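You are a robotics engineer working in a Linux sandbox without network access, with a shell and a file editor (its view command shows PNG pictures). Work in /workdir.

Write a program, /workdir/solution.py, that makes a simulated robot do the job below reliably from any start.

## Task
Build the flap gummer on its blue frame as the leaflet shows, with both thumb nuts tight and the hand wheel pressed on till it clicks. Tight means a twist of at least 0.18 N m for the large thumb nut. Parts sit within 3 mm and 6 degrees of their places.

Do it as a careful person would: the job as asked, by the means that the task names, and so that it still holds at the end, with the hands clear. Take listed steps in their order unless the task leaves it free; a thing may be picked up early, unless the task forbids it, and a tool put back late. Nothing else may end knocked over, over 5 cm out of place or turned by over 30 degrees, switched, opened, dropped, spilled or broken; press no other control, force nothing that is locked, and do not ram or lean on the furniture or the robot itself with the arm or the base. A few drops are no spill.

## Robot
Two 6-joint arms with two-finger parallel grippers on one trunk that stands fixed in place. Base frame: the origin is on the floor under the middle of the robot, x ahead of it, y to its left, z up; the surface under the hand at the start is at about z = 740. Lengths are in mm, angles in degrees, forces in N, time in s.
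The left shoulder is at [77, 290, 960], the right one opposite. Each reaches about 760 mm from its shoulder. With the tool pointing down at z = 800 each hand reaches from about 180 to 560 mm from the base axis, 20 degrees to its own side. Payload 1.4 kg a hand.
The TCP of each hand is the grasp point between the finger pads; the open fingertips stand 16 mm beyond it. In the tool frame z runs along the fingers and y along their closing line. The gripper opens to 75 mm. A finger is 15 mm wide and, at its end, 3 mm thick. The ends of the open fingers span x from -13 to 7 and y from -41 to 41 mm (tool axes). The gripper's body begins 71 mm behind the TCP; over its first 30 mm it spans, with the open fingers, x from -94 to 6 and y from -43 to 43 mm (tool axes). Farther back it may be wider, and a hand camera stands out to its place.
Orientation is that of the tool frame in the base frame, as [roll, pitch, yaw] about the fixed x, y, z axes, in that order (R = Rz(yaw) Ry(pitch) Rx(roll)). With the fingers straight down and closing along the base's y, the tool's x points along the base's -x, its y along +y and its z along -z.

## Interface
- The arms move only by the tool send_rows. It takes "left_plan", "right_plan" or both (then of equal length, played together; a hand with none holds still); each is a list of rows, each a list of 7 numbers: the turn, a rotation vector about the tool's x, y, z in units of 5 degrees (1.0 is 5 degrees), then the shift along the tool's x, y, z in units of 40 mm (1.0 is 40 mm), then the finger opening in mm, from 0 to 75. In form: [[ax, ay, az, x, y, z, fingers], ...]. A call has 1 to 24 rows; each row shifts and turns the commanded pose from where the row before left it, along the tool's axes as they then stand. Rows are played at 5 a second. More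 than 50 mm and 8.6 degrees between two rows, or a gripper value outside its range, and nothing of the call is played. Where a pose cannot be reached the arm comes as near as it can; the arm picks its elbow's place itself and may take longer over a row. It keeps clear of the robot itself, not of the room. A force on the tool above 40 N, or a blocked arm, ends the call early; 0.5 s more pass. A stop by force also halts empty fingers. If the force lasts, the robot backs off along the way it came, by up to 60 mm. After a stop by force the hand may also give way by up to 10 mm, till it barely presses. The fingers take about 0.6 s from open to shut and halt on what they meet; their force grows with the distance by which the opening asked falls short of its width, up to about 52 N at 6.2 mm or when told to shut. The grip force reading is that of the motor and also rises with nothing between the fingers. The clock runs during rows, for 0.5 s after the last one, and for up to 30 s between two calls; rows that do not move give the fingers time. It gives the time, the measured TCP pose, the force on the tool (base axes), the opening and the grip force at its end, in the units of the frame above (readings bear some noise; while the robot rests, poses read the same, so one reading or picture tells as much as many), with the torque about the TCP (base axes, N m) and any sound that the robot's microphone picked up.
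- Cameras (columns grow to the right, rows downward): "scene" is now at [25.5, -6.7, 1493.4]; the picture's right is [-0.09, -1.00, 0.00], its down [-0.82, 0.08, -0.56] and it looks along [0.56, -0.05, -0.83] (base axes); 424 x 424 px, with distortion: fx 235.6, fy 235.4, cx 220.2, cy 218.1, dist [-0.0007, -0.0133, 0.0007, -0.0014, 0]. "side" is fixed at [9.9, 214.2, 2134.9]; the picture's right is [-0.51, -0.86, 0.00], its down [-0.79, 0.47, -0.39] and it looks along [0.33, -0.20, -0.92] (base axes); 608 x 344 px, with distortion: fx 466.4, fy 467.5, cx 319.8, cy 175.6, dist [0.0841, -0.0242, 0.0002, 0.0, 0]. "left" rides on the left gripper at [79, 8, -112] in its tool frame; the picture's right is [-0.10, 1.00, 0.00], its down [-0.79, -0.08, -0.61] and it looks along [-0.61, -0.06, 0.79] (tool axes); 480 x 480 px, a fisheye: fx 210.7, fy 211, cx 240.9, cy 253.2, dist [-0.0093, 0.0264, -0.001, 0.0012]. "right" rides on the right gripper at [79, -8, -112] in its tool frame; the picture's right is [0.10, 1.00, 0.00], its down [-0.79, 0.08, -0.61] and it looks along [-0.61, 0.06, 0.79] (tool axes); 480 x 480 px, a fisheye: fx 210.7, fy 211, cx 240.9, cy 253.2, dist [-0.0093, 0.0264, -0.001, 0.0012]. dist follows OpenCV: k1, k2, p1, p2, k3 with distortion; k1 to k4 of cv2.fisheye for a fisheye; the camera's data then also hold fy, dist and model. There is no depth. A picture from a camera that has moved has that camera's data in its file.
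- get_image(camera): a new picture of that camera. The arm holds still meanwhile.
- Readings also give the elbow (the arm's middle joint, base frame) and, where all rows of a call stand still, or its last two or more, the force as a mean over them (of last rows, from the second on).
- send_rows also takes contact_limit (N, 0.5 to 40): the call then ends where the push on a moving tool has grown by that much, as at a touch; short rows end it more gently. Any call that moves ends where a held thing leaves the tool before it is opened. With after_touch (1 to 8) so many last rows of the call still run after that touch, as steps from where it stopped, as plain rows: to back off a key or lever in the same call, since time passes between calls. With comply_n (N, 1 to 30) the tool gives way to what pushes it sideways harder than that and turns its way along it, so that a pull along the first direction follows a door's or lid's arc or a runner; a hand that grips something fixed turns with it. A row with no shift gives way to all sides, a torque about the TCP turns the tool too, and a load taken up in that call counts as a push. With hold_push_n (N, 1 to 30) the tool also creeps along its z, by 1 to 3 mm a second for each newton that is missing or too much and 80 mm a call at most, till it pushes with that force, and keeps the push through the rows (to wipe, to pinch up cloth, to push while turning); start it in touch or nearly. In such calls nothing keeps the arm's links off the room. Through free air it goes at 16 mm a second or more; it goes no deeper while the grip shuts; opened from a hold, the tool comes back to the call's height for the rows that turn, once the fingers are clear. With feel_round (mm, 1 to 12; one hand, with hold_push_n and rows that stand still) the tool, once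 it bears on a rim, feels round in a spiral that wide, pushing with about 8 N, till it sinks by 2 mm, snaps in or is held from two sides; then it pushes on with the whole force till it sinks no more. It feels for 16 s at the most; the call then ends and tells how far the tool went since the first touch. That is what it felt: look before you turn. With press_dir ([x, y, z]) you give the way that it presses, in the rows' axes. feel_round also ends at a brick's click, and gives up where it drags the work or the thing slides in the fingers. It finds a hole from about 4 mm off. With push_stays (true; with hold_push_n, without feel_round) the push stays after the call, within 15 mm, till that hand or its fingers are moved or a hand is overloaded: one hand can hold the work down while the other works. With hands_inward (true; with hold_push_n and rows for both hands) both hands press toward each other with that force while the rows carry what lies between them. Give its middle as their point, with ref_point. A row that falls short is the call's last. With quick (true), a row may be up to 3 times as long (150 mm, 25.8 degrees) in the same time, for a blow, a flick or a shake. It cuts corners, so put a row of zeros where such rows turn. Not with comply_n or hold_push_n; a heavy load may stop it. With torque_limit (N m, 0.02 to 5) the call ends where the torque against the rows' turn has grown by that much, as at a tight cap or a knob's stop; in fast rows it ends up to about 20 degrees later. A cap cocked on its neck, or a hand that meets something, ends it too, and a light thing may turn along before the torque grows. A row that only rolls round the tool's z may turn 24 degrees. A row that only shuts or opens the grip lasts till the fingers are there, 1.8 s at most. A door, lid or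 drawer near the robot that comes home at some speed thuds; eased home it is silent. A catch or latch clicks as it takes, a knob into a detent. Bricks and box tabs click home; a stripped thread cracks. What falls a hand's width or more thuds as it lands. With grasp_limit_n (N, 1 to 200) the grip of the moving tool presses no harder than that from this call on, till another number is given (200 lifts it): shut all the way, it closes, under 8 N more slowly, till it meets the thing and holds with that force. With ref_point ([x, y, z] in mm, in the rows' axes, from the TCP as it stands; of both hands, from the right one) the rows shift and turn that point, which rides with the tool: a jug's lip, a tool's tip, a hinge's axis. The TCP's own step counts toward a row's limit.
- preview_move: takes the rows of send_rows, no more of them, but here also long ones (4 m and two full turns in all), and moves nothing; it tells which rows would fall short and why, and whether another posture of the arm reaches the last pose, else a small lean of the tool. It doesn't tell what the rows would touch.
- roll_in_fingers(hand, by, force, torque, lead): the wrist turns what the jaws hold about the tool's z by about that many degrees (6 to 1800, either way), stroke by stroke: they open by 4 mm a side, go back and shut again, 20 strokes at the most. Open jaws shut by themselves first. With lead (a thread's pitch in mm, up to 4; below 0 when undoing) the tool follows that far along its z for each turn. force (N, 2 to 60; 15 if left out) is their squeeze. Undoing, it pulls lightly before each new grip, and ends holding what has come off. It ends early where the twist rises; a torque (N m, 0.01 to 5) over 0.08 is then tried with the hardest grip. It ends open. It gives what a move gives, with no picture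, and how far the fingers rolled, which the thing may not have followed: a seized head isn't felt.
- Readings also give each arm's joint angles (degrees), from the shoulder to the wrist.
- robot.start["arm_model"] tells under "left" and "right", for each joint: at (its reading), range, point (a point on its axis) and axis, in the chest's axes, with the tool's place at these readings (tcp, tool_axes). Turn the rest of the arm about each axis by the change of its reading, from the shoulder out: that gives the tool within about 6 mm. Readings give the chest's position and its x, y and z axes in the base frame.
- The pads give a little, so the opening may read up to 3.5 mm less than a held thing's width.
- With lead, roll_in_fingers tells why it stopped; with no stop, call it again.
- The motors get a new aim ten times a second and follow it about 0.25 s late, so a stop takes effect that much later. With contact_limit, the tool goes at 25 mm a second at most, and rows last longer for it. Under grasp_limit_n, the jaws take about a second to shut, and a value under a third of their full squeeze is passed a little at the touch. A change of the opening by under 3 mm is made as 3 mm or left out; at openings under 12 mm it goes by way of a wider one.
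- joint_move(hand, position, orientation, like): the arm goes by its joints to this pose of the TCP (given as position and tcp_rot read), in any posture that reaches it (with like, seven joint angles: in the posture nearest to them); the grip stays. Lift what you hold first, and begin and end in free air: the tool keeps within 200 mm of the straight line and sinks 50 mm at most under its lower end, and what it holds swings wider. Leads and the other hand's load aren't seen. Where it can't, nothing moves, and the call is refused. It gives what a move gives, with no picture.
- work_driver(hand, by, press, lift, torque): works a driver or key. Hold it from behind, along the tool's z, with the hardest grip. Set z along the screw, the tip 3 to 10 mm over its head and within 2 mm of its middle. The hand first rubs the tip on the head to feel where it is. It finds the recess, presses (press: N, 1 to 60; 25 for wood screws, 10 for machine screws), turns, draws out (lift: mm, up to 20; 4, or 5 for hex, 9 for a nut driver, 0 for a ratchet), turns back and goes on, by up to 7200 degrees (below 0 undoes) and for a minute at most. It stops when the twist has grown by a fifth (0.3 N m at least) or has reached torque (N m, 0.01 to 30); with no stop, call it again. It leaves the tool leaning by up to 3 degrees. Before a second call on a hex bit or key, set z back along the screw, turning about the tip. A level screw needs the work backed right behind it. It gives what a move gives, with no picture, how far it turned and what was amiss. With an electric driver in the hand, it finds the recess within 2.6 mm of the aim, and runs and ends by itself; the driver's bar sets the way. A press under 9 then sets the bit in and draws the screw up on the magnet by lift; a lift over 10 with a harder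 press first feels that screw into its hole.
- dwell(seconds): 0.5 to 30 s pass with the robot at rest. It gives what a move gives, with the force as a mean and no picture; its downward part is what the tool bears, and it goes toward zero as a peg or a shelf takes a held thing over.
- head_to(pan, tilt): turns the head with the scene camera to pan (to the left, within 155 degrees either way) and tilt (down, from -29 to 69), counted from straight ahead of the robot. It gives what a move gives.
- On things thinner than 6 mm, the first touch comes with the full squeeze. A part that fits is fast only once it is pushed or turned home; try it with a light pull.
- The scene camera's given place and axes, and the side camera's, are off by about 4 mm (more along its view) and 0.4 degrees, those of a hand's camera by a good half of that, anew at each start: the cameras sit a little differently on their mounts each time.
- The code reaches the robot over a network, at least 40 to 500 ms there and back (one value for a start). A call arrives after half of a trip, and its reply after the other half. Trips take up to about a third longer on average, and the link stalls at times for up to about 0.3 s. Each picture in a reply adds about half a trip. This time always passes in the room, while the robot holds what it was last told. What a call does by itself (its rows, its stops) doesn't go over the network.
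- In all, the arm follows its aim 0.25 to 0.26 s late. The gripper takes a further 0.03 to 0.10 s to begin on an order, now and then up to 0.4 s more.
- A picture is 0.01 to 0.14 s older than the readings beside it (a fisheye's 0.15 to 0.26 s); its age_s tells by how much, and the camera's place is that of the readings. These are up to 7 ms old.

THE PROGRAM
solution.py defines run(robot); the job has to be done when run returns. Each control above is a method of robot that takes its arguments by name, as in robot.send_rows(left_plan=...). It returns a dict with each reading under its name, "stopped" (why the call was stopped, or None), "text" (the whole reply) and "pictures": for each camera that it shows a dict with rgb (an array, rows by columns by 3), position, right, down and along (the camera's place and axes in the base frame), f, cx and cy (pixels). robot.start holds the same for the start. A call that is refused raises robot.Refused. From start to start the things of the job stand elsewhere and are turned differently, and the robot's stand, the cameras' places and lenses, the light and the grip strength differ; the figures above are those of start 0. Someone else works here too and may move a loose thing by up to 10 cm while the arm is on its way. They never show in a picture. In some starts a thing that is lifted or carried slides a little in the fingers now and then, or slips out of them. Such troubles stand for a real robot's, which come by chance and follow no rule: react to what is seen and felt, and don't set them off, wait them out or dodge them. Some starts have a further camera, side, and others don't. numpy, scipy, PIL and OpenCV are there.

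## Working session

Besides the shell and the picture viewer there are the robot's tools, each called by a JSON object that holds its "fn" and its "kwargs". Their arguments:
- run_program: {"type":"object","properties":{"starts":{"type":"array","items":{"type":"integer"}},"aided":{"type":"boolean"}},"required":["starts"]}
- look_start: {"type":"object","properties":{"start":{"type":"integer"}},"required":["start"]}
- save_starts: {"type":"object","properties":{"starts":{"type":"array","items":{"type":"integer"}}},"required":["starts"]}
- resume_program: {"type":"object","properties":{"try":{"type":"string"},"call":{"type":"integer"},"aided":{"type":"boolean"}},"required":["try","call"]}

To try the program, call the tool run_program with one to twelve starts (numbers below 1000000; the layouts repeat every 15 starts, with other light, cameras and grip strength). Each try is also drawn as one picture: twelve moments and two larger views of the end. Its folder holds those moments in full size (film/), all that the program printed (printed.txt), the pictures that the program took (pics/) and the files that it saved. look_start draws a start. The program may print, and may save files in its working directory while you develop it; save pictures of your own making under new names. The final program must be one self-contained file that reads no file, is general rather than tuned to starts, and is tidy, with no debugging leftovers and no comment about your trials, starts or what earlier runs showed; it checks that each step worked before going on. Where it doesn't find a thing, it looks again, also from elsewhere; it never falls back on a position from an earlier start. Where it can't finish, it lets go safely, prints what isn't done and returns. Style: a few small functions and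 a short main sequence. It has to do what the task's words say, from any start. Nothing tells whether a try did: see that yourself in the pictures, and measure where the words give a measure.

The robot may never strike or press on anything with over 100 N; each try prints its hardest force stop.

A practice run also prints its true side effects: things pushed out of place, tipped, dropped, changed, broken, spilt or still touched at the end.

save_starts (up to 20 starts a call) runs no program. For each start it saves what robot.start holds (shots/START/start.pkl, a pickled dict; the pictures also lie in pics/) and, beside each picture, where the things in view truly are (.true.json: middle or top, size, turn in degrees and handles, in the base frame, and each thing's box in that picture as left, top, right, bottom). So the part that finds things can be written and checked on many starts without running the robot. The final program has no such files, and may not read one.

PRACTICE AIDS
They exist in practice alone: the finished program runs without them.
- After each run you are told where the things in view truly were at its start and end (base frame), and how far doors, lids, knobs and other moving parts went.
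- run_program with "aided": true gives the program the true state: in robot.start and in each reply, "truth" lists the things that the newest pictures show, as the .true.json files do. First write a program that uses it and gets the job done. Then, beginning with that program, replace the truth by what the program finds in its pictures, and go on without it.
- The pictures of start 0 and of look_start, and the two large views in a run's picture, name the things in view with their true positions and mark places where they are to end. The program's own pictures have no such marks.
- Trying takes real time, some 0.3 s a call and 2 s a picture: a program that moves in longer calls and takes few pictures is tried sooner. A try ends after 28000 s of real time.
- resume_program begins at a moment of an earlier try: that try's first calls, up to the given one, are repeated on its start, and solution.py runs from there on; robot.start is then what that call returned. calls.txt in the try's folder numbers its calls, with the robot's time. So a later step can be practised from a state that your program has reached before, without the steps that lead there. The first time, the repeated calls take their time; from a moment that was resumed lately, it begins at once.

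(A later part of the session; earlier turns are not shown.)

```bash
cd /workdir; cat src/g_handling.py src/h_survey.py
```

```text
# ---------------------------------------------------------------- handling parts

class Work:
    """The robot's hands and what is known about the bench."""

    def __init__(self, robot):
        self.hands, self.frame = [Hand(robot, "left"), Hand(robot, "right")], Thing("frame", on_bench(0, 0, 0))
        self.things, self.bench, self.reserved, self.disturbed = [self.frame], None, [], False

    @property
    def mounted(self):
        return [thing for thing in self.things if thing.on is self.frame]

    @property
    def loose(self):
        return [thing for thing in self.besides(self.frame) if thing.kind in KINDS and not thing.on]

    def besides(self, *things):
        return [thing for thing in self.things if thing not in things]

    def in_frame(self, part):
        return (inv(self.frame.pose) @ part.pose)[:3, 3]


def lifted(tool, height):
    return shift(z=height - tool[2, 3]) @ tool


def park(work, hand):
    joints = np.array([60 * hand.side, -25, 15, -10, 0, 0.0])
    if np.abs(hand.joints - joints).max() > 8:
        cross(work, hand, hand.tool_at(joints))


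def travel(work, hand, goal):
    """Takes a hand up, over everything and down to a pose, once the other hand is out of the way."""
    park(work, work.hands[hand.side > 0])
    cross(work, hand, goal)


def cross(work, hand, goal):
    start, load = hand.pose, carry(hand.held.local, hand.held.shape.points[::9]) if hand.held else np.zeros((1, 3))
    for height in max(start[2, 3], goal[2, 3]) + np.arange(0, 260, 20):
        over = np.linspace(*(hand.nearest(lifted(tool, height)) for tool in (start, goal)), 24)
        points = np.hstack([hand.hull(over, max(hand.gap, hand.opening)), carry(hand.tool_at(over), load)])
        low, inner = points[points[..., 2] < BENCH + 150], hand.tool_at(over)[:, :2, 3]
        midway = (norm(low[:, :2] - inner[0]) > 130) & (norm(low[:, :2] - inner[-1]) > 130)
        if (clearance(points, work.besides(hand.held)).min() > 18 and points[..., 2].min() > BENCH + 50
                and not (work.bench and work.bench.at(work.bench.strange, low[midway]).any())):
            break
    hand.glide([*hand.way(start, lifted(start, height)), *over, *hand.way(lifted(goal, height), goal)])
    hand.jump(hand.aim)


def track(work, view, thing, spread, reach=0, guess=None):
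    """Fits a thing in a view near where it is thought to be."""
    kind, others = KINDS[thing.kind], work.besides(thing)
    guess, start = thing.pose if guess is None else guess, thing.pose
    spread = np.where(["roller" not in thing.kind, 1, kind.period, 1, 1, 1], spread, .01)
    try:
        if reach:
            guess = start = slide(view, thing.shape, guess, reach, others)[0]
        return refine(view, thing.shape, guess, spread, others, start=start)
    except Trouble:
        return Fit(view, guess, 0, None)


def see_frame(work, view, reach=0):
    frame = work.frame
    guess, fits = levelled("frame", frame.pose), []
    for wider, yaw in ((reach, 0), (10, 0), (25, 0), *[(25 + yaw, s * yaw) for yaw in (5, 11, 17) for s in BOTH]):
        fits.append(track(work, view, frame, [1, 1, 3, 5, 5, 4], wider, guess @ pose(about("z", yaw))))
        if fits[-1].share > .38:
            break
    fit = max(fits, key=lambda fit: fit.share)
    if fit.share < .27:
        raise Trouble("the frame is not where it was")
    frame.put(fit.pose)


def see_held(work, view):
    """Measures how the held part lies in the fingers, which leave it free only along their pads."""
    hand, part = view.hand, view.hand.held
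    closing, start, fits = np.abs(part.local[1, :3]), part.local, []
    free = np.array([1, 1, .04 if part.kind in SMALL else 1])
    for tilt, along, down in ((0, 0, 0), (0, -5, 0), (0, 5, 0), (0, 0, 5), (-12, 0, 0), (12, 0, 0)):
        part.local = inv(PAD) @ pose(about("y", tilt)) @ PAD @ start @ shift(*free * (along * np.cross(closing, UP) - down * UP))
        fits.append(track(work, view, part, np.r_[.7 + 3 * closing, free * (3 - 2.6 * closing)]))
        if fits[0].share > .48:
            break
    fit = max(fits, key=lambda fit: fit.share + .04 * (fit is fits[0]))
    part.put(fit.pose, hand)
    if fit.share < .25:
        part.local = start
        raise Trouble(f"the {part.kind} is not in the fingers as it was")


def see_lying(work, hand, part, reach):
    """Measures where a part lies, and which way round."""
    view, flips = hand.look(), (0, 180) if KINDS[part.kind].period == 360 and reach > 9 else (0,)
    spread = in_axes(part.pose, [1, 1, 6, reach / 2 + 1, reach / 2 + 1, 2.5])
    fit = max((track(work, view, part, spread, reach, pose(about("z", flip) @ part.pose[:3, :3], part.place)) for flip in flips),
              key=lambda fit: fit.share)
    if fit.share < .33:
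        raise Trouble(f"the {part.kind} is not where it was")
    part.put(fit.pose)


def along_sight(part, eye, rise):
    """Shifts a part along the line of sight, where a picture tells least, till it lies that much higher."""
    ray = part.place - eye
    part.put(shift(*ray * rise / ray[2]) @ part.pose, part.on)


def close_in(hand, part, goal):
    """Brings the open fingers around a part. Where they reach down to the bench, its level corrects the part's place."""
    def height(tool):
        return carry(tool, finger_points(round(hand.opening)))[:, 2].min() - part.corners[:, 2].min()

    eye, touch = hand.eye, height(goal()) < 1.5
    for _ in range(2):
        hand.move(shift(z=6 * touch) @ goal(), .3)
        hand.settle(goal(), goal()[:3, 3], np.array([2, 2, 2, 1.5, 1.5, 1.2]), touch, 3)
        if touch:
            hand.dip(hand.pose[:3, 3], height(hand.pose) + 8)
            along_sight(part, eye, height(hand.pose))
        if not touch or norm((hand.pose - goal())[:3, 3]) < 3.5:
            return


def pick(work, part, leg):
    """Takes a part up, unless it turns out to lie so differently that a new plan is due."""
    hand, grasp, expected = leg.hand, leg.grasp, part.pose
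    approach = inv(part.pose) @ leg.source @ grasp.tool

    def goal():
        return pose((levelled(part.kind, part.pose) @ approach)[:3, :3], (part.pose @ approach)[:3, 3])

    hand.opening = 75
    travel(work, hand, shift(z=75) @ goal())
    see_lying(work, hand, part, 20)
    off = difference(expected, part.pose)
    if norm(off[:3]) > 12 or norm(off[3:]) > 15 or hand.margin(goal()) < .5:
        part.put(levelled(part.kind, part.pose))
        return False
    hand.opening = next((gap for gap in range(int(min(75, grasp.width + 36, grasp.width * 3.6)), int(leg.opening), -6)
                         if clearance(carry(goal(), finger_points(gap)), work.besides(part)) > 8), leg.opening)
    hand.move(shift(z=part.corners[:, 2].max() + 22 - goal()[2, 3]) @ goal(), .6)
    see_lying(work, hand, part, 0)
    close_in(hand, part, goal)
    off = difference(hand.pose, goal()) * [0, 1, 0, 1, 0, 1]
    hand.grip(grasp.width - 3 if part.kind == "buffer" else 0)
    if abs(hand.gap - grasp.width + 1) > 3.5 or not hand.gripping:
        raise Trouble(f"the fingers did not get the {part.kind}")
    hand.held = part
    part.put(hand.pose @ nudge(off) @ inv(grasp.tool), hand)
    hand.move(shift(z=35) @ hand.pose, .6)
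    return True


def holding(hand, where):
    """The tool's pose that brings the held part to where."""
    return where @ inv(hand.held.local)


def let_go(hand, on=None, play=5, away=40 * UP):
    part, hand.held = hand.held, None
    part.put(part.pose, on)
    hand.grip(min(75, hand.gap + 2 * play))
    hand.move(shift(*away) @ hand.pose, .5, False)


def lower(hand, goal, free=True):
    """Goes to a pose in short stages, each of which makes up for the error of the one before."""
    for stage in line(hand.pose, goal, 24):
        hand.move(stage, .3, free)


def set_down(work, hand, where):
    part = hand.held
    travel(work, hand, holding(hand, shift(z=30) @ where))
    with contextlib.suppress(Trouble):
        see_held(work, hand.look())
    lower(hand, holding(hand, shift(z=8) @ where))
    hand.move(holding(hand, shift(z=-3) @ where), .2, False)
    let_go(hand, play=8)
    part.put(levelled(part.kind, part.pose))


def line_up(work, hand, where, dip):
    """Brings the held part to a pose in the frame's axes, by what the camera sees of both."""
    turns = min(1.5, 45 / hand.held.shape.radius)
    for _ in range(2):
        view, before = hand.look(), hand.joints
        see_held(work, view)
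        see_frame(work, view)
        goal = work.frame.pose @ where
        hand.settle(holding(hand, goal), goal[:3, 3], np.array([1.2, 1.2, turns, .6, .6, .6]), dip)
        if np.abs(hand.joints - before).max() < .7:
            break


def enter(work, hand, seat, gate, depth=5):
    """Lines the held part up over the mouth of a fit and lowers it in; tries to either side if it catches."""
    part, mouth = hand.held, shift(z=gate - seat[2, 3]) @ seat
    for ahead, aside in ((0, 0), (0, 0), (1.5, 0), (-1.5, 0), (0, 1.2), (0, -1.2), (3, 0), (-3, 0)):
        lower(hand, holding(hand, work.frame.pose @ shift(z=7) @ mouth))
        sight = unit((part.place - hand.eye) @ work.frame.pose[:3, :3] * [1, 1, 0])
        line_up(work, hand, shift(*ahead * sight + aside * np.cross(UP, sight)) @ mouth, True)
        hand.dip(part.place, work.in_frame(part)[2] - gate + 12)
        high = work.in_frame(part)[2] - gate
        if high < max(-depth, seat[2, 3] + 2.5 - gate):
            return
        if part.kind in SMALL and abs(high) < 3.5:
            along_sight(part, hand.eye, -high)
    raise Trouble(f"the {part.kind} does not go in")


def arrive(work, hand, where):
    """Brings the held part to a pose in the frame's axes, from afar."""
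    travel(work, hand, holding(hand, work.frame.pose @ where))
    view = hand.look()
    see_held(work, view)
    see_frame(work, view, 12)


def mount(work, hand, seat):
    """Lowers the held part to its seat and lets go of it."""
    part, frame = hand.held, work.frame
    gates, level = KINDS[part.kind].gates, seat[2, 3]
    arrive(work, hand, shift(z=gates[0] + 30 - level) @ seat)
    for gate in gates:
        enter(work, hand, seat, gate)
    for _ in range(3):
        lower(hand, holding(hand, frame.pose @ shift(z=-5) @ seat), False)
        if work.in_frame(part)[2] < level + 2.5:
            return let_go(hand, frame, 3.5, (gates[0] + 15 - level) * UP)
        line_up(work, hand, shift(z=work.in_frame(part)[2] + 1 - level) @ seat, False)
    raise Trouble(f"the {part.kind} sticks on its way down")


def seated(work, hand, part, seat):
    """Looks whether a part sits at its seat."""
    part.put(work.frame.pose @ seat, work.frame)
    view = hand.look()
    see_frame(work, view)
    fit = track(work, view, part, [2, 2, 2, 2, 2, 2])
    off = difference(part.pose, fit.pose)
    return fit.share > .22 and norm(off[:3]) < 6 and norm(off[3:]) < 6


# ---------------------------------------------------------------- looking over the bench

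# Where the left hand looks from, and mirrored the right: swing and reach from the shoulder, tilt and turn of the tool.
TOUR = [(110, 340, 15, 0), (90, 300, 5, -20), (75, 440, 30, 0), (50, 330, 10, 30), (40, 470, 35, -10), (15, 330, 10, 0),
        (10, 480, 35, 45), (-10, 330, 5, 50), (-20, 480, 40, -10), (-25, 400, 20, -60), (-45, 470, 40, 20), (-55, 330, 10, -30)]


def glance(work, hand, swing, reach, tilt, spin):
    """A view from high over the bench."""
    around = about("z", swing)
    travel(work, hand, pose(around @ about("z", spin) @ about("y", -tilt) @ DOWN, hand.shoulder + around @ [reach, 0, -35]))
    return hand.look()


def look_at(work, place):
    """Views of a place from two sides, by the nearer hand."""
    hand = min(work.hands, key=lambda hand: norm(hand.shoulder - place))
    x, y, _ = place - hand.shoulder
    swing, reach = np.degrees(np.arctan2(y, x)), np.clip(np.hypot(x, y) - 40, 260, 570)
    return [glance(work, hand, swing + s * 2500 / reach, reach, (reach - 260) / 7, -s * 25) for s in BOTH]


def find_frame(work, views):
    """Finds the frame, and with its help the errors of the arms."""
    for hand in work.hands:
        align_camera(hand, [view for view in views if view.hand is hand][:8])
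    fits = frame_fits(views, work.mounted)
    work.frame.put(levelled("frame", fits[0].pose))
    calibrate(work.hands, [(work.frame, fits)])
    return [(work.frame, fits)]


def look_closer(work, tops, found):
    """Goes through the weak sightings and the unexplained spots for what is still missing."""
    bench, ways = work.bench, {kind: stances(kind)[:None if work.disturbed else 1] for kind in KINDS}
    work.things = things = work.besides(*[part for part in work.loose if part.shape.radius < 45 and bench.around(part.corners) < .7])
    found = found + [identify(tops, kind, place, things, ways[kind])
                     for kind in KINDS if missing(things, kind) for place in bench.spots(tops, things)]
    tried, visited = [], [np.zeros(3)]
    for support, kind, fits in sorted(found, key=lambda item: -item[0]):
        new = newcomer(things, kind, fits)
        if new and support > .15 and len(visited) < 8 and min(norm(hand.shoulder - new.place) for hand in work.hands) < 840:
            if norm(visited - new.place).min() > 60:
                visited.append(new.place)
                tops += [TopView(view) for view in look_at(work, new.place)]
            share, _, fits = identify(tops, kind, new.place, things, ways[kind])
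            tried.append((share * min(1, bench.around(new.corners) + .3) ** 2, kind, fits))
            add_things(things, tried, .42)
    add_things(things, tried, .3)


def survey(work):
    """Looks over the whole bench and finds all that is not yet mounted."""
    views = []
    for hand in work.hands:
        hand.opening = 75
        views += [glance(work, hand, swing * hand.side, reach, tilt, spin * hand.side) for swing, reach, tilt, spin in TOUR]
    seen, tops = find_frame(work, views), [TopView(view) for view in views]
    work.things, work.bench = work.besides(*work.loose), Bench(tops, work.frame)
    things = work.things
    found = sightings(tops, work.bench, [kind for kind in KINDS if missing(things, kind) and kind != "brass roller"], things)
    calibrate(work.hands, seen + add_things(things, found, .45) + add_furniture(tops, things))
    work.bench.account_for(tops, things)
    look_closer(work, tops, found)
    add_furniture(tops, work.things)
    work.bench.account_for(tops, work.things)


def search(work, kind, place):
    """Looks for a lost part around a place, and failing that all over the bench."""
    work.disturbed = True
    tops = [TopView(view) for view in look_at(work, place)]
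    places = [spot for spot in work.bench.spots(tops, work.things) if norm((spot - place)[:2]) < 220]
    found = [identify(tops, kind, spot, work.things, stances(kind)) for spot in places]
    if not add_things(work.things, found + sightings(tops, work.bench, [kind], work.things), .38):
        survey(work)
```

```bash
cd /workdir; cat src/i_frame.py src/j_fasten.py src/k_main.py; cat dev/xrun.py; cat dev/x7.py
```

```text
# ---------------------------------------------------------------- bringing the frame within reach

OUTLINE = np.array([(x, y, 0) for x in range(-105, 106, 15) for y in range(-70, 71, 14) if abs(x) == 105 or abs(y) == 70])
# The room that the hand wheel needs, and the friction of the frame on the bench: its force and its lever.
APRON = np.mgrid[105:171:13, -25:56:16, 0:1].reshape(3, -1).T
DRAG, LEVER = 19.0, 107.0
# The frame is towed in straight strokes by one of its pins, which is free to turn between the fingers.
PULLS = [(shift(s * x, y, z), heading) for s in BOTH for x, y, z in ((66, -51.1, 77), (90, 35.4, 123))
         for heading in range(0, 360, 20)]
Tow = collections.namedtuple("Tow", "cost effort path strokes")


def trailing(pin, heading):
    """The frame's poses, in the axes of the first, while a pin is drawn along a straight line."""
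    path, step = [np.eye(4)], about("z", heading) @ [20, 0, 0]
    for _ in range(6):
        at = (path[-1] @ pin)[:3, 3]
        lever = (at - path[-1][:3, 3]) * [1, 1, 0]
        swing = about("z", np.degrees(np.cross(lever, step)[2] / (LEVER ** 2 + lever @ lever)))
        path.append(pose(swing, at + step) @ shift(*-at) @ path[-1])
    return path


def swept(path, margin):
    """The frame's corners along a path, and with a margin at its end."""
    return [*carry(np.array(path), OUTLINE), carry(path[-1], OUTLINE + margin * np.sign(OUTLINE)), carry(path[-1], APRON)]


def in_the_way(work, path):
    chart = work.bench.covered(swept(path, 14), 12)
    return [part for part in work.loose if part.kind not in ("brass roller", "red roller", "table")
            and work.bench.at(chart, part.corners).any()]


def from_shoulders(work, places):
    return (places[..., None, :] - [hand.shoulder for hand in work.hands]) * [1, 1, 0]


def awkwardness(work, sites, room):
    """A rough cost of building at these sites: seats far from the shoulders or near the trunk, the hand wheel's end
    turned away, the rollers' hand too far off, and too little room around."""
    kinds, seats = zip(*STEPS)
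    places = carry(sites, np.array(seats)[:, :3, 3])
    rays = from_shoulders(work, places)
    reach, wheel = norm(rays), kinds.index("wheel")
    away = np.einsum("...ij,...j->...i", unit(rays[..., wheel, :, :]), sites[..., :3, 0])
    side = norm(from_shoulders(work, next(part.place for part in work.loose if part.kind == "brass roller"))).argmin()
    return (np.maximum(reach.min(-1) - 455, 0) @ [.2 if kind == "nut" else .015 for kind in kinds]
            + np.maximum(290 - places[..., 0].min(-1), 0) / 4
            + (40 * np.maximum(away + .1, 0) + np.maximum(reach[..., wheel, :] - 500, 0) / 6).min(-1)
            + np.maximum(reach[..., kinds.index("brass roller"), side] - 540, 0) / 5
            + 20 * np.exp(-work.bench.at(room, carry(sites, OUTLINE)).min(-1) / 10))


def hindrance(work, site):
    """What the seats cost beyond the least with the frame here. The rollers cannot be set down on their way."""
    things, costs = [Thing("frame", site), *[thing for thing in work.things if thing.kind in ("rack", "rest")]], []
    for kind, seat in STEPS:
        goal = seat_station(work, kind, site @ seat, things)
        sources = [start_station(work, part) for part in work.loose if part.kind == kind and "roller" in kind]
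        costs.append(route(*sources or [goal], goal)[0] - (22 if kind == "wheel" else 16))
    return np.clip(costs, 0, 200).sum() / 2


def distinct(tows):
    """The cheapest of the tows that end at about the same site, the cheapest first."""
    cells = {}
    for tow in sorted(tows, key=lambda tow: tow.cost):
        cells.setdefault(tuple((tow.path[-1][:2, [0, 3]] // [.25, 50]).ravel()), tow)
    return list(cells.values())


def tows(work):
    """Ways to tow the frame, from none to several strokes."""
    bench, start = work.bench, levelled("frame", work.frame.pose)
    fixed = [thing.corners for thing in work.things if thing.kind in ("rack", "rest", "table")]
    room, lane, litter = bench.room(fixed), bench.room(fixed, False), bench.covered([part.corners for part in work.loose], 12)
    least = min(15, bench.at(lane, carry(start, OUTLINE)).min())
    pins, paths = np.array([[pin] for pin, _ in PULLS]), np.array([trailing(*pull) for pull in PULLS])
    found = beam = [Tow(awkwardness(work, start, room), 0, [start], [])]
    for _ in range(7):
        longer = []
        for tow in beam:
            ways = tow.path[-1] @ paths
            outlines, grips = carry(ways, OUTLINE), (ways @ pins)[..., :3, 3]
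            able = (bench.at(lane, outlines).min(-1) >= least) & (norm(from_shoulders(work, grips)).min(-1) < 640) & (grips[..., 0] > 260)
            efforts = tow.effort + 2.5 + np.cumsum(np.where(able, .15 + .3 * bench.at(litter, outlines).any(-1), np.inf), 1)
            costs = efforts + awkwardness(work, ways, room)
            longer += [Tow(costs[i, n], efforts[i, n], [*tow.path, *ways[i, 1:n + 1]], [*tow.strokes, (pins[i, 0], ways[i, :n + 1])])
                       for i, n in np.argwhere(costs < tow.cost + 15) if n in (2, 4, 6)]
        beam = distinct(longer)[:80]
        found = found + beam
    return found[0], distinct(found[1:])


def tow_hold(work, pin, path):
    """The best hand for a stroke, and its tool's pose at the start; or None."""
    places, choices = (path @ pin)[:, :3, 3], []
    for hand, yaw, tilt in itertools.product(work.hands, range(0, 360, 15), range(-40, 51, 10)):
        tools = pose(about("z", yaw) @ about("y", -tilt) @ DOWN, places) @ PAD
        if np.isfinite(cost := strain(hand, tools, 30).max()):
            choices.append((cost + yielding(hand, tools[-1], DRAG * unit(places[-1] - places[0])), hand, tools))
    for cost, hand, tools in sorted(choices, key=lambda choice: choice[0]):
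        if np.isfinite(cost) and all(np.isfinite(crowding(hand, tool, 26, [Thing("frame", where), *work.besides(work.frame)], 2))
                                     for tool, where in zip(tools[::2], path[::2])):
            return hand, tools[0]


def choose_tow(work):
    """The tow after which the frame is best put together."""
    stay, others = tows(work)
    best = stay.cost + hindrance(work, stay.path[0]), stay
    for tow in others[:40]:
        cost = tow.cost + 1.5 * len(in_the_way(work, tow.path))
        if cost < best[0] and (cost := cost + hindrance(work, tow.path[-1])) < best[0] and tow_hold(work, *tow.strokes[0]):
            best = cost, tow
    return best[1]


def take_pin(work, hand, hold):
    """Shuts the fingers on a pin; hold is the tool's pose in the frame's axes."""
    hand.opening = 26
    travel(work, hand, shift(z=60) @ work.frame.pose @ hold)
    see_frame(work, hand.look(), 15)
    hand.move(shift(z=30) @ work.frame.pose @ hold, .5)
    see_frame(work, hand.look())
    goal = work.frame.pose @ hold
    lower(hand, goal)
    hand.settle(goal, goal[:3, 3], np.array([3, 3, 3, 1.2, 1.2, 1.5]), tries=3)
    hand.grip(0)


def drag(work, hand, pin, path):
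    """Tows the frame by the gripped pin, leading the soft joints by what the friction takes."""
    start, learned = hand.pose, np.zeros(6)
    for before, after in zip(path, path[1:]):
        if not hand.gripping:
            raise Trouble("the pin is not between the fingers")
        step = np.r_[(after - before)[:3, 3], LEVER * np.radians(difference(before, after)[2])]
        goal = shift(*((after - path[0]) @ pin)[:3, 3]) @ start
        joints = hand.nearest(goal)
        hand.lead = learned + hand.give(joints, goal[:3, 3], DRAG * unit(step)[:3])
        hand.glide([joints], .3, False)
        learned = np.clip(learned + .4 * (joints - hand.joints), -8, 8)
        work.frame.put(shift(*(hand.pose - goal)[:2, 3]) @ after)


def release(hand, away=50 * UP):
    """Stops pushing, opens the fingers and takes them away."""
    hand.lead, hand.held = np.zeros(6), None
    hand.grip(hand.opening)
    hand.grip(min(75, hand.gap + 20))
    hand.move(shift(*away) @ hand.pose, .5, False)


def pull(work, pin, path):
    """Tows the frame by one stroke and looks where it has got to."""
    hand, tool = tow_hold(work, pin, path) or (None, None)
    if hand:
        with contextlib.suppress(Trouble):
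            take_pin(work, hand, inv(path[0]) @ tool)
            drag(work, hand, pin, levelled("frame", work.frame.pose) @ inv(path[0]) @ path)
        release(hand, 70 * UP)
        see_frame(work, hand.look(), 20)


def bring_frame(work):
    """Clears a way and tows the frame to where the hands can work on it."""
    for _ in range(12):
        tow = choose_tow(work)
        work.reserved = swept(tow.path, 25)
        if not tow.strokes:
            break
        for part in sorted(in_the_way(work, tow.path), key=lambda part: norm(part.place)):
            with contextlib.suppress(Trouble):
                deliver(work, part.kind, tow.path[-1] @ dict(STEPS)[part.kind], part)
        try:
            pull(work, *tow.strokes[0])
        except Trouble:
            survey(work)
    work.reserved = swept([work.frame.pose], 25)


# ---------------------------------------------------------------- thumb nuts and hand wheel

def sweep(hand, axis, tool):
    """The tool's poses in a clockwise turn about the z axis of a pose, as far as the arm follows."""
    tools = axis @ pose(about("z", -np.arange(0, 240, 5))) @ inv(axis) @ tool
    return tools[:max(2, np.argmin(np.r_[strain(hand, tools, 5) < 9, False]))]


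def longest_sweep(hand, axis):
    """The longest turn with the fingers around a nut; a slight tilt keeps the wrist over the stud."""
    sweeps = [(sweep(hand, axis, axis @ pose(about("z", yaw) @ about("y", -tilt) @ DOWN, 6 * UP) @ PAD), tilt)
              for yaw in range(0, 360, 5) for tilt in (0, 6, 12, 20, 30)]
    return max(sweeps, key=lambda item: len(item[0]) - abs(item[1] - 12) / 4)[0]


def twist(hand, tools):
    """Turns what the fingers hold, pressing lightly. Gives the torque at the end, by how far the joints fell short."""
    path = hand.joints_for(tools)
    hand.lead = hand.give(hand.joints, tools[0, :3, 3], -4 * UP)
    hand.glide(path[1:], 1.25, False)
    hand.lead = np.zeros(6)
    return STIFFNESS * (path[-1] - hand.joints) @ (path[-1] - path[-2]) / 5


def see_nut(work, view, nut, seat):
    """How far a nut on its stud still stands over its seat."""
    see_frame(work, view)
    fits = []
    for height in (work.in_frame(nut)[2] - seat[2, 3] - .5, 1, 5, 9):
        nut.put(work.frame.pose @ shift(z=height) @ seat, work.frame)
        fits.append(track(work, view, nut, [.5, .5, .5, .4, .4, 2]))
        if fits[0].share > .4:
            break
    fit = max(fits, key=lambda fit: fit.share)
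    if fit.share < .2:
        raise Trouble("the nut is not on its stud")
    nut.put(fit.pose, work.frame)
    return work.in_frame(nut)[2] - seat[2, 3]


def screw_on(work, hand, seat):
    """Sets the held nut on its stud and turns it, stroke by stroke, till it is tight."""
    nut, frame = hand.held, work.frame
    arrive(work, hand, shift(z=169 - seat[2, 3]) @ seat)
    enter(work, hand, seat, 139, 2)
    twist(hand, sweep(hand, pose(place=nut.place), hand.pose))
    let_go(hand, frame, 9, 30 * UP)
    stroke = inv(frame.pose) @ longest_sweep(hand, frame.pose @ seat)
    travel(work, hand, shift(z=35) @ frame.pose @ stroke[0])
    see_frame(work, hand.look(), 10)
    lower(hand, frame.pose @ stroke[0])
    for _ in range(1200 // len(stroke)):
        height = see_nut(work, hand.look(), nut, seat)
        tools = frame.pose @ stroke
        hand.settle(tools[0], nut.place, np.array([2, 2, 4, 1.2, 1.2, 2]), tries=2)
        hand.grip(22)
        torque = twist(hand, tools)
        hand.grip(43)
        if torque > 300 and height < 3:
            return release(hand)
        hand.glide(hand.joints_for(tools[::-1]), 1.25)
        hand.jump(hand.aim)
    raise Trouble("the nut does not get tight")


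def push_home(hand, way):
    """Pushes what the fingers hold along a direction, harder and harder, till it snaps in."""
    start, hand.heard = hand.pose, ""
    for force in range(4, 33, 4):
        hand.lead = hand.give(hand.joints, hand.held.place, force * way)
        hand.move(shift(*way * ((hand.pose - start)[:3, 3] @ way + 2)) @ start, .1, False)
        if "snap" in hand.heard or "click" in hand.heard:
            return True
    return False


def press_on(work, hand, seat):
    """Slides the held hand wheel on to the roller's shaft and presses till it clicks."""
    wheel, frame = hand.held, work.frame
    arrive(work, hand, shift(32, 0, 12) @ seat)
    for y, z in ((0, 0), (0, 0), (0, 1.3), (0, -1.3), (1.3, 0), (-1.3, 0)):
        lower(hand, holding(hand, frame.pose @ shift(19) @ seat))
        for out in (17, 14, 12, 10, 8, 6):
            line_up(work, hand, shift(out, y, z) @ seat, False)
            if work.in_frame(wheel)[0] < seat[0, 3] + 9:
                break
        else:
            continue
        clicked = push_home(hand, -frame.pose[:3, 0])
        hand.lead = np.zeros(6)
        hand.grip(0)
        if clicked:
            return let_go(hand, frame, 8, frame.pose[:3, :3] @ [30, 0, 30])
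    raise Trouble("the hand wheel does not click")


# ---------------------------------------------------------------- the job

TRIES = 12


def recover(work, part, leg):
    """After a mishap: puts a part that is still held back where it came from, or else looks for it."""
    hand, place = leg.hand, part.place
    hand.lead = np.zeros(6)
    if hand.held and abs(hand.gap - leg.grasp.width) < 5:
        with contextlib.suppress(Trouble):
            hand.move(shift(z=max(0, BENCH + 150 - part.corners[:, 2].min())) @ hand.pose, .5, False)
            return set_down(work, hand, leg.source)
    release(hand)
    work.things.remove(part)
    search(work, part.kind, place)


def deliver(work, kind, seat, aside=None):
    """Takes a part of a kind to a seat. A part that is named is only set aside, to where that is easy later."""
    for _ in range(TRIES):
        parts = [part for part in work.loose if part.kind == kind and aside in (None, part)]
        if not parts:
            if aside:
                return
            survey(work)
            continue
        where = seat if aside else work.frame.pose @ seat
        plans = [plan(work, part, seat_station(work, kind, where, [] if aside else work.besides(part)), not aside) for part in parts]
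        (_, legs), part = min(zip(plans, parts), key=lambda item: item[0][0])
        if not legs:
            raise Trouble(f"the {kind} is out of reach")
        leg = legs[0]
        try:
            if not pick(work, part, leg):
                continue
            if len(legs) > 1:
                set_down(work, leg.hand, leg.target)
                if aside:
                    return
                continue
            fitted = seat @ inv(where) @ leg.target
            {"nut": screw_on, "wheel": press_on}.get(kind, mount)(work, leg.hand, fitted)
            if not seated(work, leg.hand, part, fitted):
                raise Trouble(f"the {kind} does not sit at its place")
            return
        except Trouble as trouble:
            print(f"{trouble}; trying again")
            recover(work, part, leg)
    raise Trouble(f"the {kind} could not be fitted")


# ======== development wrapper: logging, checkpoints, resume
import pickle,os,time,glob,sys,traceback
np.set_printoptions(precision=1,suppress=True,linewidth=200)
START=int(os.getcwd().split('start')[-1].split('_')[0])
class Proxy:
    def __init__(s,robot): s.r,s.start,s.Refused,s.n,s.t=robot,robot.start,robot.Refused,0,robot.start['time']
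    def __getattr__(s,name):
        def call(**k):
            try: r=getattr(s.r,name)(**k)
            except s.Refused as e: log('   REFUSED',name,e);s.n+=1;raise
            s.n+=1;s.t=r.get('time',s.t)
            extra=[l for l in r['text'].split('\n') if not l.startswith(('time','left_','right_','chest','head','right joints','left joints','left camera','right camera','stops so far')) and name!='get_image']
            if extra: log('   !',name,' | '.join(extra)[:400])
            if r.get('truth') and name=='get_image': s.truth=r['truth']
            dump(('call',s.n,name,{a:b for a,b in k.items()},{a:b for a,b in r.items() if a not in('pictures','truth','text')}))
            return r
        return call
LOG=open('log.txt','w');DUMP=open('dump.pkl','wb');PX=None;GO_ON=False
def log(*a): _print(f'[{PX.n:4d} {PX.t:6.1f}]',*a,file=LOG,flush=True)
_print=print
def print(*a): log('PRINT',*a)
def dump(x): pickle.dump(x,DUMP);DUMP.flush()
def logged(name,show=lambda r,*a,**k:''):
    f=globals()[name]
    def g(*a,**k):
        t0=time.process_time()
        try: r=f(*a,**k)
        except Trouble as e: log(name,'TROUBLE',e);raise
        t0=time.process_time()-t0
        log(name,show(r,*a,**k),f'cpu{t0:.0f}' if t0>5 else '');return r
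    globals()[name]=g
NM={'gummer frame':'frame','bearing block':'block','brass gumming roller':'brass roller','red pressure roller':'red roller','paste trough':'trough','wiper bar':'wiper','feed table':'table','guide fence':'fence','cap plate':'cap','rubber buffer':'buffer','large thumb nut':'nut','hand wheel':'wheel'}
def true_rel(kind,where):
    T=getattr(PX,'truth',None)
    if not isinstance(T,list): return ''
    F=[t for t in T if NM.get(t['name'])=='frame'];c=[t for t in T if NM.get(t['name'])==kind and norm(t['centre']-where[:3,3])<50]
    if not F or not c: return ''
    t=min(c,key=lambda t:norm(t['centre']-where[:3,3]));p=carry(inv(on_bench(*F[0]['centre'][:2],F[0]['yaw'])@shift(0,-.85)),t['centre'])[0]
    return f"TRUE {p[:2]} foot {t['foot_top_z'][0]-740:.0f} tilt {t['tilt']}"
_track=track
def track(work,view,thing,spread,reach=0,guess=None):
    before=thing.pose;f=_track(work,view,thing,spread,reach,guess);h=view.hand
    rel=inv(work.frame.pose)@f.pose
    log('   fit',thing.kind,'%.2f'%f.share,'moved',difference(before,f.pose),('in frame',np.r_[rotvec(alike(thing.kind,rel,np.eye(4))),rel[:3,3]]) if thing.on else 'z %.1f'%(f.pose[2,3]-740),true_rel(thing.kind,f.pose) if thing.on else '')
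    dump(('fit',PX.n,h.name,view.joints,h.gap,h.offsets,h.mount,thing.kind,before,f.pose,f.share,np.array(spread),[(t.kind,t.pose) for t in work.besides(thing)]));return f
_look=Hand.look
def look(h):
    v=_look(h);dump(('look',PX.n,h.name,v.joints,h.gap,h.offsets,h.mount));return v
Hand.look=look
_settle=Hand.settle
def settle(h,goal,place,spread,dip=False,tries=6):
    n=PX.n;_settle(h,goal,place,spread,dip,tries);here=carry(h.pose@inv(goal),place)[0];e=np.r_[rotvec(goal@inv(h.pose)),place-here]
    if dip: J=h.slopes(h.joints,here)[1];e=e-J*e[5]/J[5]
    log('   settle',PX.n-n,'calls, left',e)
Hand.settle=settle
_dip=Hand.dip
def dip(h,place,depth):
    z=h.pose[2,3];_dip(h,place,depth);log('   dip %.1f went %.1f'%(depth,z-h.pose[2,3]),'F',h.reply[h.name+'_force'])
Hand.dip=dip
_grip=Hand.grip
def grip(h,o): _grip(h,o);log('   grip %.0f'%o,'->',h.gap,h.reply[h.name+'_grip_force'],'z %.1f'%(h.pose[2,3]-740),'F',h.reply[h.name+'_force'])
Hand.grip=grip
_glide=Hand.glide
def glide(h,path,*a):
    _glide(h,path,*a)
    if h.lead.any(): log('   push lead',h.lead,'short',path[-1]-h.joints,'off',difference(h.tool_at(path[-1]),h.pose),'gap',h.gap,'F',h.reply[h.name+'_force'],h.reply[h.name+'_wrist_torque'])
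Hand.glide=glide
def yawof(p): return np.r_[p[:2,3],np.degrees(np.arctan2(p[1,0],p[0,0]))].round()
def showleg(l): return f"{l.hand.name[0]} w{l.grasp.width} t{np.degrees(np.arccos(-l.grasp.tool[2,2])):.0f} c{l.grasp.cost:.0f} {l.source[:2,3].round()}>{l.target[:2,3].round()} q{l.hand.joints_for(l.target@l.grasp.tool).round()}"
logged('plan',lambda r,w,p,*a:f'{p.kind} {r[0]:.1f} '+' || '.join(map(showleg,r[1])))
logged('lower',lambda r,h,g,*a:f'off {difference(g,h.pose)}')
logged('choose_tow',lambda r,w:f'{yawof(r.path[0])} > {yawof(r.path[-1])} n {len(r.strokes)} cost {r.cost:.0f} way {[p.kind for p in in_the_way(w,r.path)]}')
_pull=pull
def pull(w,pin,path):
    h,t=tow_hold(w,pin,path) or (None,None)
    if h: log('PULL',h.name,'pin',pin[:3,3],'by',((path[-1]-path[0])@pin)[:2,3],'z',t[:3,2]*57,'y',t[:3,1]*57,'q',h.joints_for(t))
    _pull(w,pin,path);log('PULLED',yawof(path[0]),'want',yawof(path[-1]),'got',yawof(w.frame.pose),'pin off',((w.frame.pose-path[-1])@pin)[:2,3])
_along=along_sight
def along_sight(part,eye,rise): log('   along sight %.1f'%rise);_along(part,eye,rise)
_twist=twist
def twist(h,tools):
    r=_twist(h,tools);log('   twist %.0f'%r,'arc',5*len(tools)-5,'short',h.joints_for(tools[-1])-h.joints,'T',[round(x,2) for x in h.reply[h.name+'_wrist_torque']],'gap',h.gap,h.reply[h.name+'_grip_force']);return r
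logged('identify',lambda r,t,k,p,*a:f'{k} {p[:2].round()} {r[0]:.2f}')
def things_(r,w,*a):
    dump(('world',PX.n,[(t.kind,t.pose,t.on is w.frame) for t in w.things],w.bench.__dict__,[(h.offsets,h.mount) for h in w.hands]))
    return f'{len(w.things)} missing {[k for k in KINDS if missing(w.things,k)]} offsets {w.hands[0].offsets} {w.hands[1].offsets}'
logged('survey',things_);logged('search',things_)
for n_ in('set_down','mount','enter','drag','take_pin','recover','press_on','screw_on'): logged(n_)
for n_ in('seated','pick','see_nut','push_home'): logged(n_,lambda r,*a:r)
def checkpoint(work,tag):
    r=[h.robot for h in work.hands]
    state=dict(hands=[{k:v for k,v in h.__dict__.items() if k not in('held','reply','robot')} for h in work.hands],tag=tag,n=PX.n,bench=work.bench and work.bench.__dict__,
               things=[(t.kind,t.local,None if t.on is None else 'frame' if t.on is work.frame else t.on.name) for t in work.things],
               more={k:v for k,v in work.__dict__.items() if k not in('hands','things','frame','bench')})
    import gzip;pickle.dump(state,gzip.open(f'/workdir/data/ck/{START}_{PX.t:.1f}.pkl','wb',1));log('CHECKPOINT',tag)
def restore(robot):
    import gzip;st=pickle.load(gzip.open(max((f for f in glob.glob(f'/workdir/data/ck/{START}_*.pkl') if -.1<PX.t-float(f.split('_')[-1][:-4])<.9),key=os.path.getmtime),'rb'))
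    w=Work.__new__(Work);w.hands=[];w.things=[];w.__dict__.update(st['more']);PX.n=st['n'];w.bench=Bench.__new__(Bench);w.bench.__dict__=st['bench']
    for d in st['hands']:
        h=Hand.__new__(Hand);h.__dict__.update(d);h.robot=robot;h.held=None;h.reply=robot.start;w.hands.append(h)
    for k,local,on in st['things']:
        t=Thing(k,local);w.things.append(t);w.frame=w.things[0]
        if on: t.on=w.frame if on=='frame' else w.hands[on=='right']
        if on and on!='frame': t.on.held=t
    return w,st['tag']
def begin(robot):
    global PX
    PX=Proxy(robot)
    if PX.t>0: return restore(PX)
    return Work(PX),None
def stages(robot,steps,limit=1e9):
    """steps: list of 'survey','frame' or indices of STEPS"""
    work,tag=begin(robot);todo=steps[steps.index(tag):] if tag is not None else steps
    try:
        for step in todo:
            if PX.t>limit: break
            if step!='survey': checkpoint(work,step)
            if step=='survey': survey(work)
            elif step=='frame': bring_frame(work)
            elif callable(globals().get(step)): globals()[step](work)
            else:
                try: deliver(work,*STEPS[step])
                except Trouble as e:
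                    if not GO_ON: raise
                    log('GAVE UP',step,e);_print('GAVE UP',step,e)
        else: checkpoint(work,'end');log('ALL DONE')
    except Exception as e: log('END',traceback.format_exc()[-600:] if not isinstance(e,Trouble) else e);_print('END',repr(e)[:200])
    return work
def screw_x(work, hand, seat):
    nut, frame = hand.held, work.frame
    arrive(work, hand, shift(z=169 - seat[2, 3]) @ seat)
    enter(work, hand, seat, 139, 2);log('NUT in',work.in_frame(nut))
    twist(hand, sweep(hand, pose(place=nut.place), hand.pose));log('NUT turned',work.in_frame(nut))
    let_go(hand, frame, 9, 30 * UP)
    stroke = inv(frame.pose) @ longest_sweep(hand, frame.pose @ seat)
    log('NUT stroke',len(stroke),'tilt %.0f'%np.degrees(np.arccos(-stroke[0,2,2])),hand.joints_for(frame.pose@stroke[0]),hand.joints_for(frame.pose@stroke[-1]))
    travel(work, hand, shift(z=35) @ frame.pose @ stroke[0])
    see_frame(work, hand.look(), 10)
    lower(hand, frame.pose @ stroke[0]);hs=[]
    for k in range(1100 // len(stroke)):
        try: height = see_nut(work, hand.look(), nut, seat)
        except Trouble: height=hs[-1] if hs else 9
        hs.append(height)
        tools = frame.pose @ stroke
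        hand.settle(tools[0], nut.place, np.array([2, 2, 4, 1.2, 1.2, 2]), tries=2)
        hand.grip(22)
        torque = twist(hand, tools)
        hand.grip(43)
        hand.glide(hand.joints_for(tools[::-1]), 1.25)
        hand.jump(hand.aim)
        if torque > 300 and height < 3 or k>5 and hs[-5]-height<.7: break
    with contextlib.suppress(Trouble): see_nut(work, hand.look(), nut, seat)
    if not getattr(work,'forced',0):
        work.forced=1
        for gap in (20.5,0):
            hand.grip(gap)
            for i in range(0,min(len(tools)-3,20),2):
                twist(hand,tools[i:i+3])
                if 'crack' in hand.heard: break
            hand.grip(43);hand.move(tools[0]);see_nut(work, hand.look(), nut, seat)
    release(hand)
screw_on=screw_x
_let_go=let_go
def let_go(hand,on=None,play=5,away=40*UP):
    part=hand.held
    if part.kind!='wiper' or on is None or START not in (44,38): return _let_go(hand,on,play,away)
    work=WORK[0];seat=dict(STEPS)['wiper']
    def see(tag):
        v=hand.look()
        with contextlib.suppress(Trouble): see_frame(work,v)
        log('WIPER',tag);track(work,v,part,[5,1,1,1,1,1])
    see('held');down=hand.pose;hand.held=None;part.put(part.pose,on)
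    hand.grip(11.5);see('ajar');hand.grip(16);see('open');hand.move(shift(z=30)@down,.5,False);see('up')
    for tilt in (0,-3):
        lower(hand,down);hand.grip(0);see('regripped')
        axis=work.frame.pose@seat
        hand.lead=hand.give(hand.joints,part.place,-6*UP);hand.move(axis@pose(about('x',tilt))@inv(axis)@down,.2,False);see('pressed %d'%tilt)
        hand.lead=np.zeros(6);hand.grip(0);hand.grip(11.5);see('ajar');hand.grip(18);see('open');hand.move(shift(z=30)@down,.5,False);see('up')
    hand.move(shift(z=40)@hand.pose);hand.robot.dwell(seconds=10);see('later')
WORK=[]
_begin=begin
def begin(robot):
    w,t=_begin(robot);WORK.append(w);return w,t
def run(robot):
    global GO_ON,TRIES
    GO_ON,TRIES=True,4
    plans={69:[8,10,12,9,11,13],44:[4,0,1,3,14,15,16,17],38:['frame',0,1,3,4,8,10,12]}
    rest={30:[8,10,9,11,15,16],32:[8,10,12],37:[0,1,3,14],35:[0,1,3,5,6,7],33:[*range(8)],43:[*range(8)]}
    stages(robot,['survey',*(plans.get(START) or ['frame',*rest[START]])],700)
```

```bash
cd /workdir; cat dev/lg.sh dev/ov.sh; ls runs/ | tail -12; grep -n "TROUBLE\|CHECKPOINT\|plan \|PULL" runs/020_start30/log.txt | cut -c1-210 | head -90
```

```text
#!/bin/bash
# compact log view: lg.sh run from to
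awk -v a=${2:-0} -v b=${3:-99999} '{n=substr($0,2,4)+0} n>=a&&n<=b' /workdir/runs/$1/log.txt | grep -v -E "identify|! [a-z_]+ stops so far: [^|]*$" | sed -E "s/\('in frame', array\(/@/; s/\)\)//; s/, +/ /g; s/ +/ /g; s/\[ /[/g; s/ \]/]/g; s/-0\. /0 /g; s/\. / /g; s/\.\]/]/g; s/^\[([0-9]+) [0-9.]+\]/\1/" | cut -c1-${W:-170} | head -${N:-70}
#!/bin/bash
# overview of a run's log: ov.sh run [pattern]
N=9999 W=${W:-150} dev/lg.sh $1 | grep -E "${2:-CHECK|PRINT|GAVE|END|PULLED|choose_tow|survey|search|REFUSED|heard|seated False|DONE}" | head -${N:-60}
019_start27
019_start29
019_start39
020_start30
020_start32
020_start33
020_start35
020_start37
020_start38
020_start43
020_start44
020_start69
20:[  87  175.5] CHECKPOINT frame
22:[  87  175.5] plan block 17.2 l w20.6 t10 c0 [442.  10.]>[396. 544.] q[ 35.  43.   4. -58.  -1.  -3.] || l w20.6 t10 c0 [396. 544.]>[459.  98.] q[-27.  43. -15. -38.   5.  28.] 
32:[ 103  212.7] plan wiper 18.2 l w8.2 t10 c0 [391. 342.]>[524. 428.] q[ 15.  57. -23. -46.   3.  17.] || l w8.2 t20 c0 [524. 428.]>[498. 187.] q[-13.  45. -10. -39. -19. -75.] 
43:[ 121  246.8] plan trough 43.2 r w50 t50 c5 [486. 271.]>[ 484. -672.] q[-55.  50.   6. -90.  37.  45.] || r w50 t50 c0 [ 484. -672.]>[461. 188.] q[ 44.  68. -35. -73.  31.  35.] 
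48:[ 135  276.9] pick TROUBLE the fingers did not get the trough
56:[ 147  302.9] PULL left pin [-66.  -51.1  77. ] by [-86.   83.6] z [ 25.9  25.9 -43.7] y [ 40.3 -40.3   0. ] q [-40.6  54.5 -12.8 -47.1  40.1 -93.4]
73:[ 166  342.1] PULLED [577.  43. -84.] want [492. 128. -83.] got [493. 119. -84.] pin off [ 3.1 -8.8]
75:[ 166  342.1] plan trough 25.5 l w50 t40 c0 [511. 263.]>[668. 132.] q[-18.  69. -37. -72.  12.  17.] || l w50 t40 c0 [668. 132.]>[463. 179.] q[ -6.  41.   8. -54. -40. -81.] 
77:[ 170  353.3] pick TROUBLE the trough is not where it was
86:[ 180  370.3] PULL left pin [ 90.   35.4 123. ] by [-57.8  55.4] z [ 11.3 -42.2 -36.6] y [55.1 14.8  0. ] q [-20.6  42.8  -8.7 -69.6 -38.6 -39.5]
101:[ 196  403.1] PULLED [493. 119. -84.] want [448. 179. -91.] got [ 443.  152. -105.] pin off [-25.7 -32.9]
103:[ 196  403.1] plan trough 32.7 l w50 t40 c0 [500. 302.]>[656. 128.] q[-19.  66. -31. -75.  12.  17.] || l w50 t40 c0 [656. 128.]>[469. 180.] q[ -6.  45.   1. -45. -40. -90.] 
106:[ 199  412.3] plan trough 36.5 l w50 t40 c0 [488. 307.]>[656. 128.] q[-19.  66. -31. -75.  12.  17.] || l w50 t40 c0 [656. 128.]>[469. 180.] q[ -6.  45.   1. -45. -40. -90.] 
121:[ 216  444.4] PULL left pin [ 90.   35.4 123. ] by [22.8 32.8] z [ 25.9  25.9 -43.7] y [ 40.3 -40.3   0. ] q [-50.6  49.7 -15.1 -31.7  40.1 -80.4]
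134:[ 231  472.6] PULLED [ 443.  152. -105.] want [454. 182. -98.] got [461. 167. -96.] pin off [ 11.2 -15.4]
136:[ 231  472.6] CHECKPOINT 8
137:[ 231  472.6] plan cap 32.6 r w22 t40 c0 [ 659. -176.]>[ 420. -152.] q[ 35.  44.  12. -52. -42. -93.] || l w22 t20 c5 [ 420. -152.]>[487. 254.] q[ -7.  25.  10. -56.   1.   3.] 
138:[ 231  472.6] plan cap 29.7 r w22 t0 c0 [ 516. -344.]>[ 420. -152.] q[ 17.  43.  10. -53.  -2. -74.] || l w22 t20 c5 [ 420. -152.]>[487. 254.] q[ -7.  25.  10. -56.   1.   3.] 
150:[ 253  524.1] plan cap 32.9 r w22 t40 c0 [ 659. -176.]>[560. -60.] q[ 34.  63. -26. -59. -37. -54.] || l w22 t40 c0 [560. -60.]>[420. 448.] q[ 10.  38.  24. -71.  39.  79.] || l w22 t0 c0 [420. 448.]>[487. 
151:[ 253  524.1] plan cap 20.7 l w22 t30 c0 [ 422. -152.]>[420. 448.] q[ 14.  37.  21. -68.  29.  76.] || l w22 t0 c0 [420. 448.]>[487. 254.] q[ -7.  50. -30. -20.   0.   4.] 
163:[ 275  574.0] plan cap 32.6 r w22 t40 c0 [ 659. -176.]>[ 420. -152.] q[ 35.  44.  12. -52. -42. -93.] || l w22 t20 c5 [ 420. -152.]>[487. 254.] q[ -7.  25.  10. -56.   1.   3.] 
164:[ 275  574.0] plan cap 10.9 l w22 t0 c0 [421. 450.]>[487. 254.] q[ -7.  50. -30. -20.   0.   4.] 
166:[ 278  577.9] pick TROUBLE the cap is not where it was
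175:[ 287  591.7] plan cap 32.6 r w22 t40 c0 [ 659. -176.]>[ 420. -152.] q[ 35.  44.  12. -52. -42. -93.] || l w22 t20 c5 [ 420. -152.]>[487. 254.] q[ -7.  25.  10. -56.   1.   3.] 
176:[ 287  591.7] plan cap 10.9 l w22 t0 c0 [430. 467.]>[487. 254.] q[ -7.  50. -30. -20.   0.   4.] 
180:[ 290  598.4] CHECKPOINT 10
181:[ 290  598.4] plan buffer 18.9 r w18 t0 c0 [ 466. -194.]>[464. -52.] q[ 37.  59. -21. -38.  -2.  86.] || l w18 t20 c0 [464. -52.]>[507. 252.] q[-20.  41. -11. -31.  20. -89.] 
182:[ 290  598.4] plan buffer 22.7 r w18 t45 c0 [ 694. -421.]>[464. -52.] q[  39.   41.   24. -104.  -28.  -27.] || l w18 t20 c0 [464. -52.]>[507. 252.] q[-20.  41. -11. -31.  20. -89.] 
185:[ 299  617.4] pick TROUBLE the buffer is not where it was
192:[ 309  633.7] plan buffer 22.7 r w18 t45 c0 [ 694. -421.]>[464. -52.] q[  39.   41.   24. -104.  -28.  -27.] || l w18 t20 c0 [464. -52.]>[507. 252.] q[-20.  41. -11. -31.  20. -89.] 
193:[ 309  633.7] plan buffer 19.3 r w18 t20 c0 [ 562. -219.]>[464. -52.] q[ 33.  49.  -2. -67.  -8. -14.] || l w18 t20 c0 [464. -52.]>[507. 252.] q[-20.  41. -11. -31.  20. -89.] 
201:[ 319  649.7] pick TROUBLE the fingers did not get the buffer
208:[ 328  663.3] plan buffer 22.7 r w18 t45 c0 [ 694. -421.]>[464. -52.] q[  39.   41.   24. -104.  -28.  -27.] || l w18 t20 c0 [464. -52.]>[507. 252.] q[-20.  41. -11. -31.  20. -89.] 
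209:[ 328  663.3] plan buffer 19.3 r w18 t20 c0 [ 560. -217.]>[464. -52.] q[ 33.  49.  -2. -67.  -8. -14.] || l w18 t20 c0 [464. -52.]>[507. 252.] q[-20.  41. -11. -31.  20. -89.] 
216:[ 338  679.5] pick TROUBLE the right arm was stopped: stopped in row 4 (right hand): the held thing left the tool; the commanded pose is now the measured one
224:[ 349  694.9] plan buffer 22.7 r w18 t45 c0 [ 694. -421.]>[464. -52.] q[  39.   41.   24. -104.  -28.  -27.] || l w18 t20 c0 [464. -52.]>[507. 252.] q[-20.  41. -11. -31.  20. -89.] 
225:[ 349  694.9] plan buffer 19.3 r w18 t20 c0 [ 561. -218.]>[464. -52.] q[ 33.  49.  -2. -67.  -8. -14.] || l w18 t20 c0 [464. -52.]>[507. 252.] q[-20.  41. -11. -31.  20. -89.] 
233:[ 360  712.9] pick TROUBLE the fingers did not get the buffer
```

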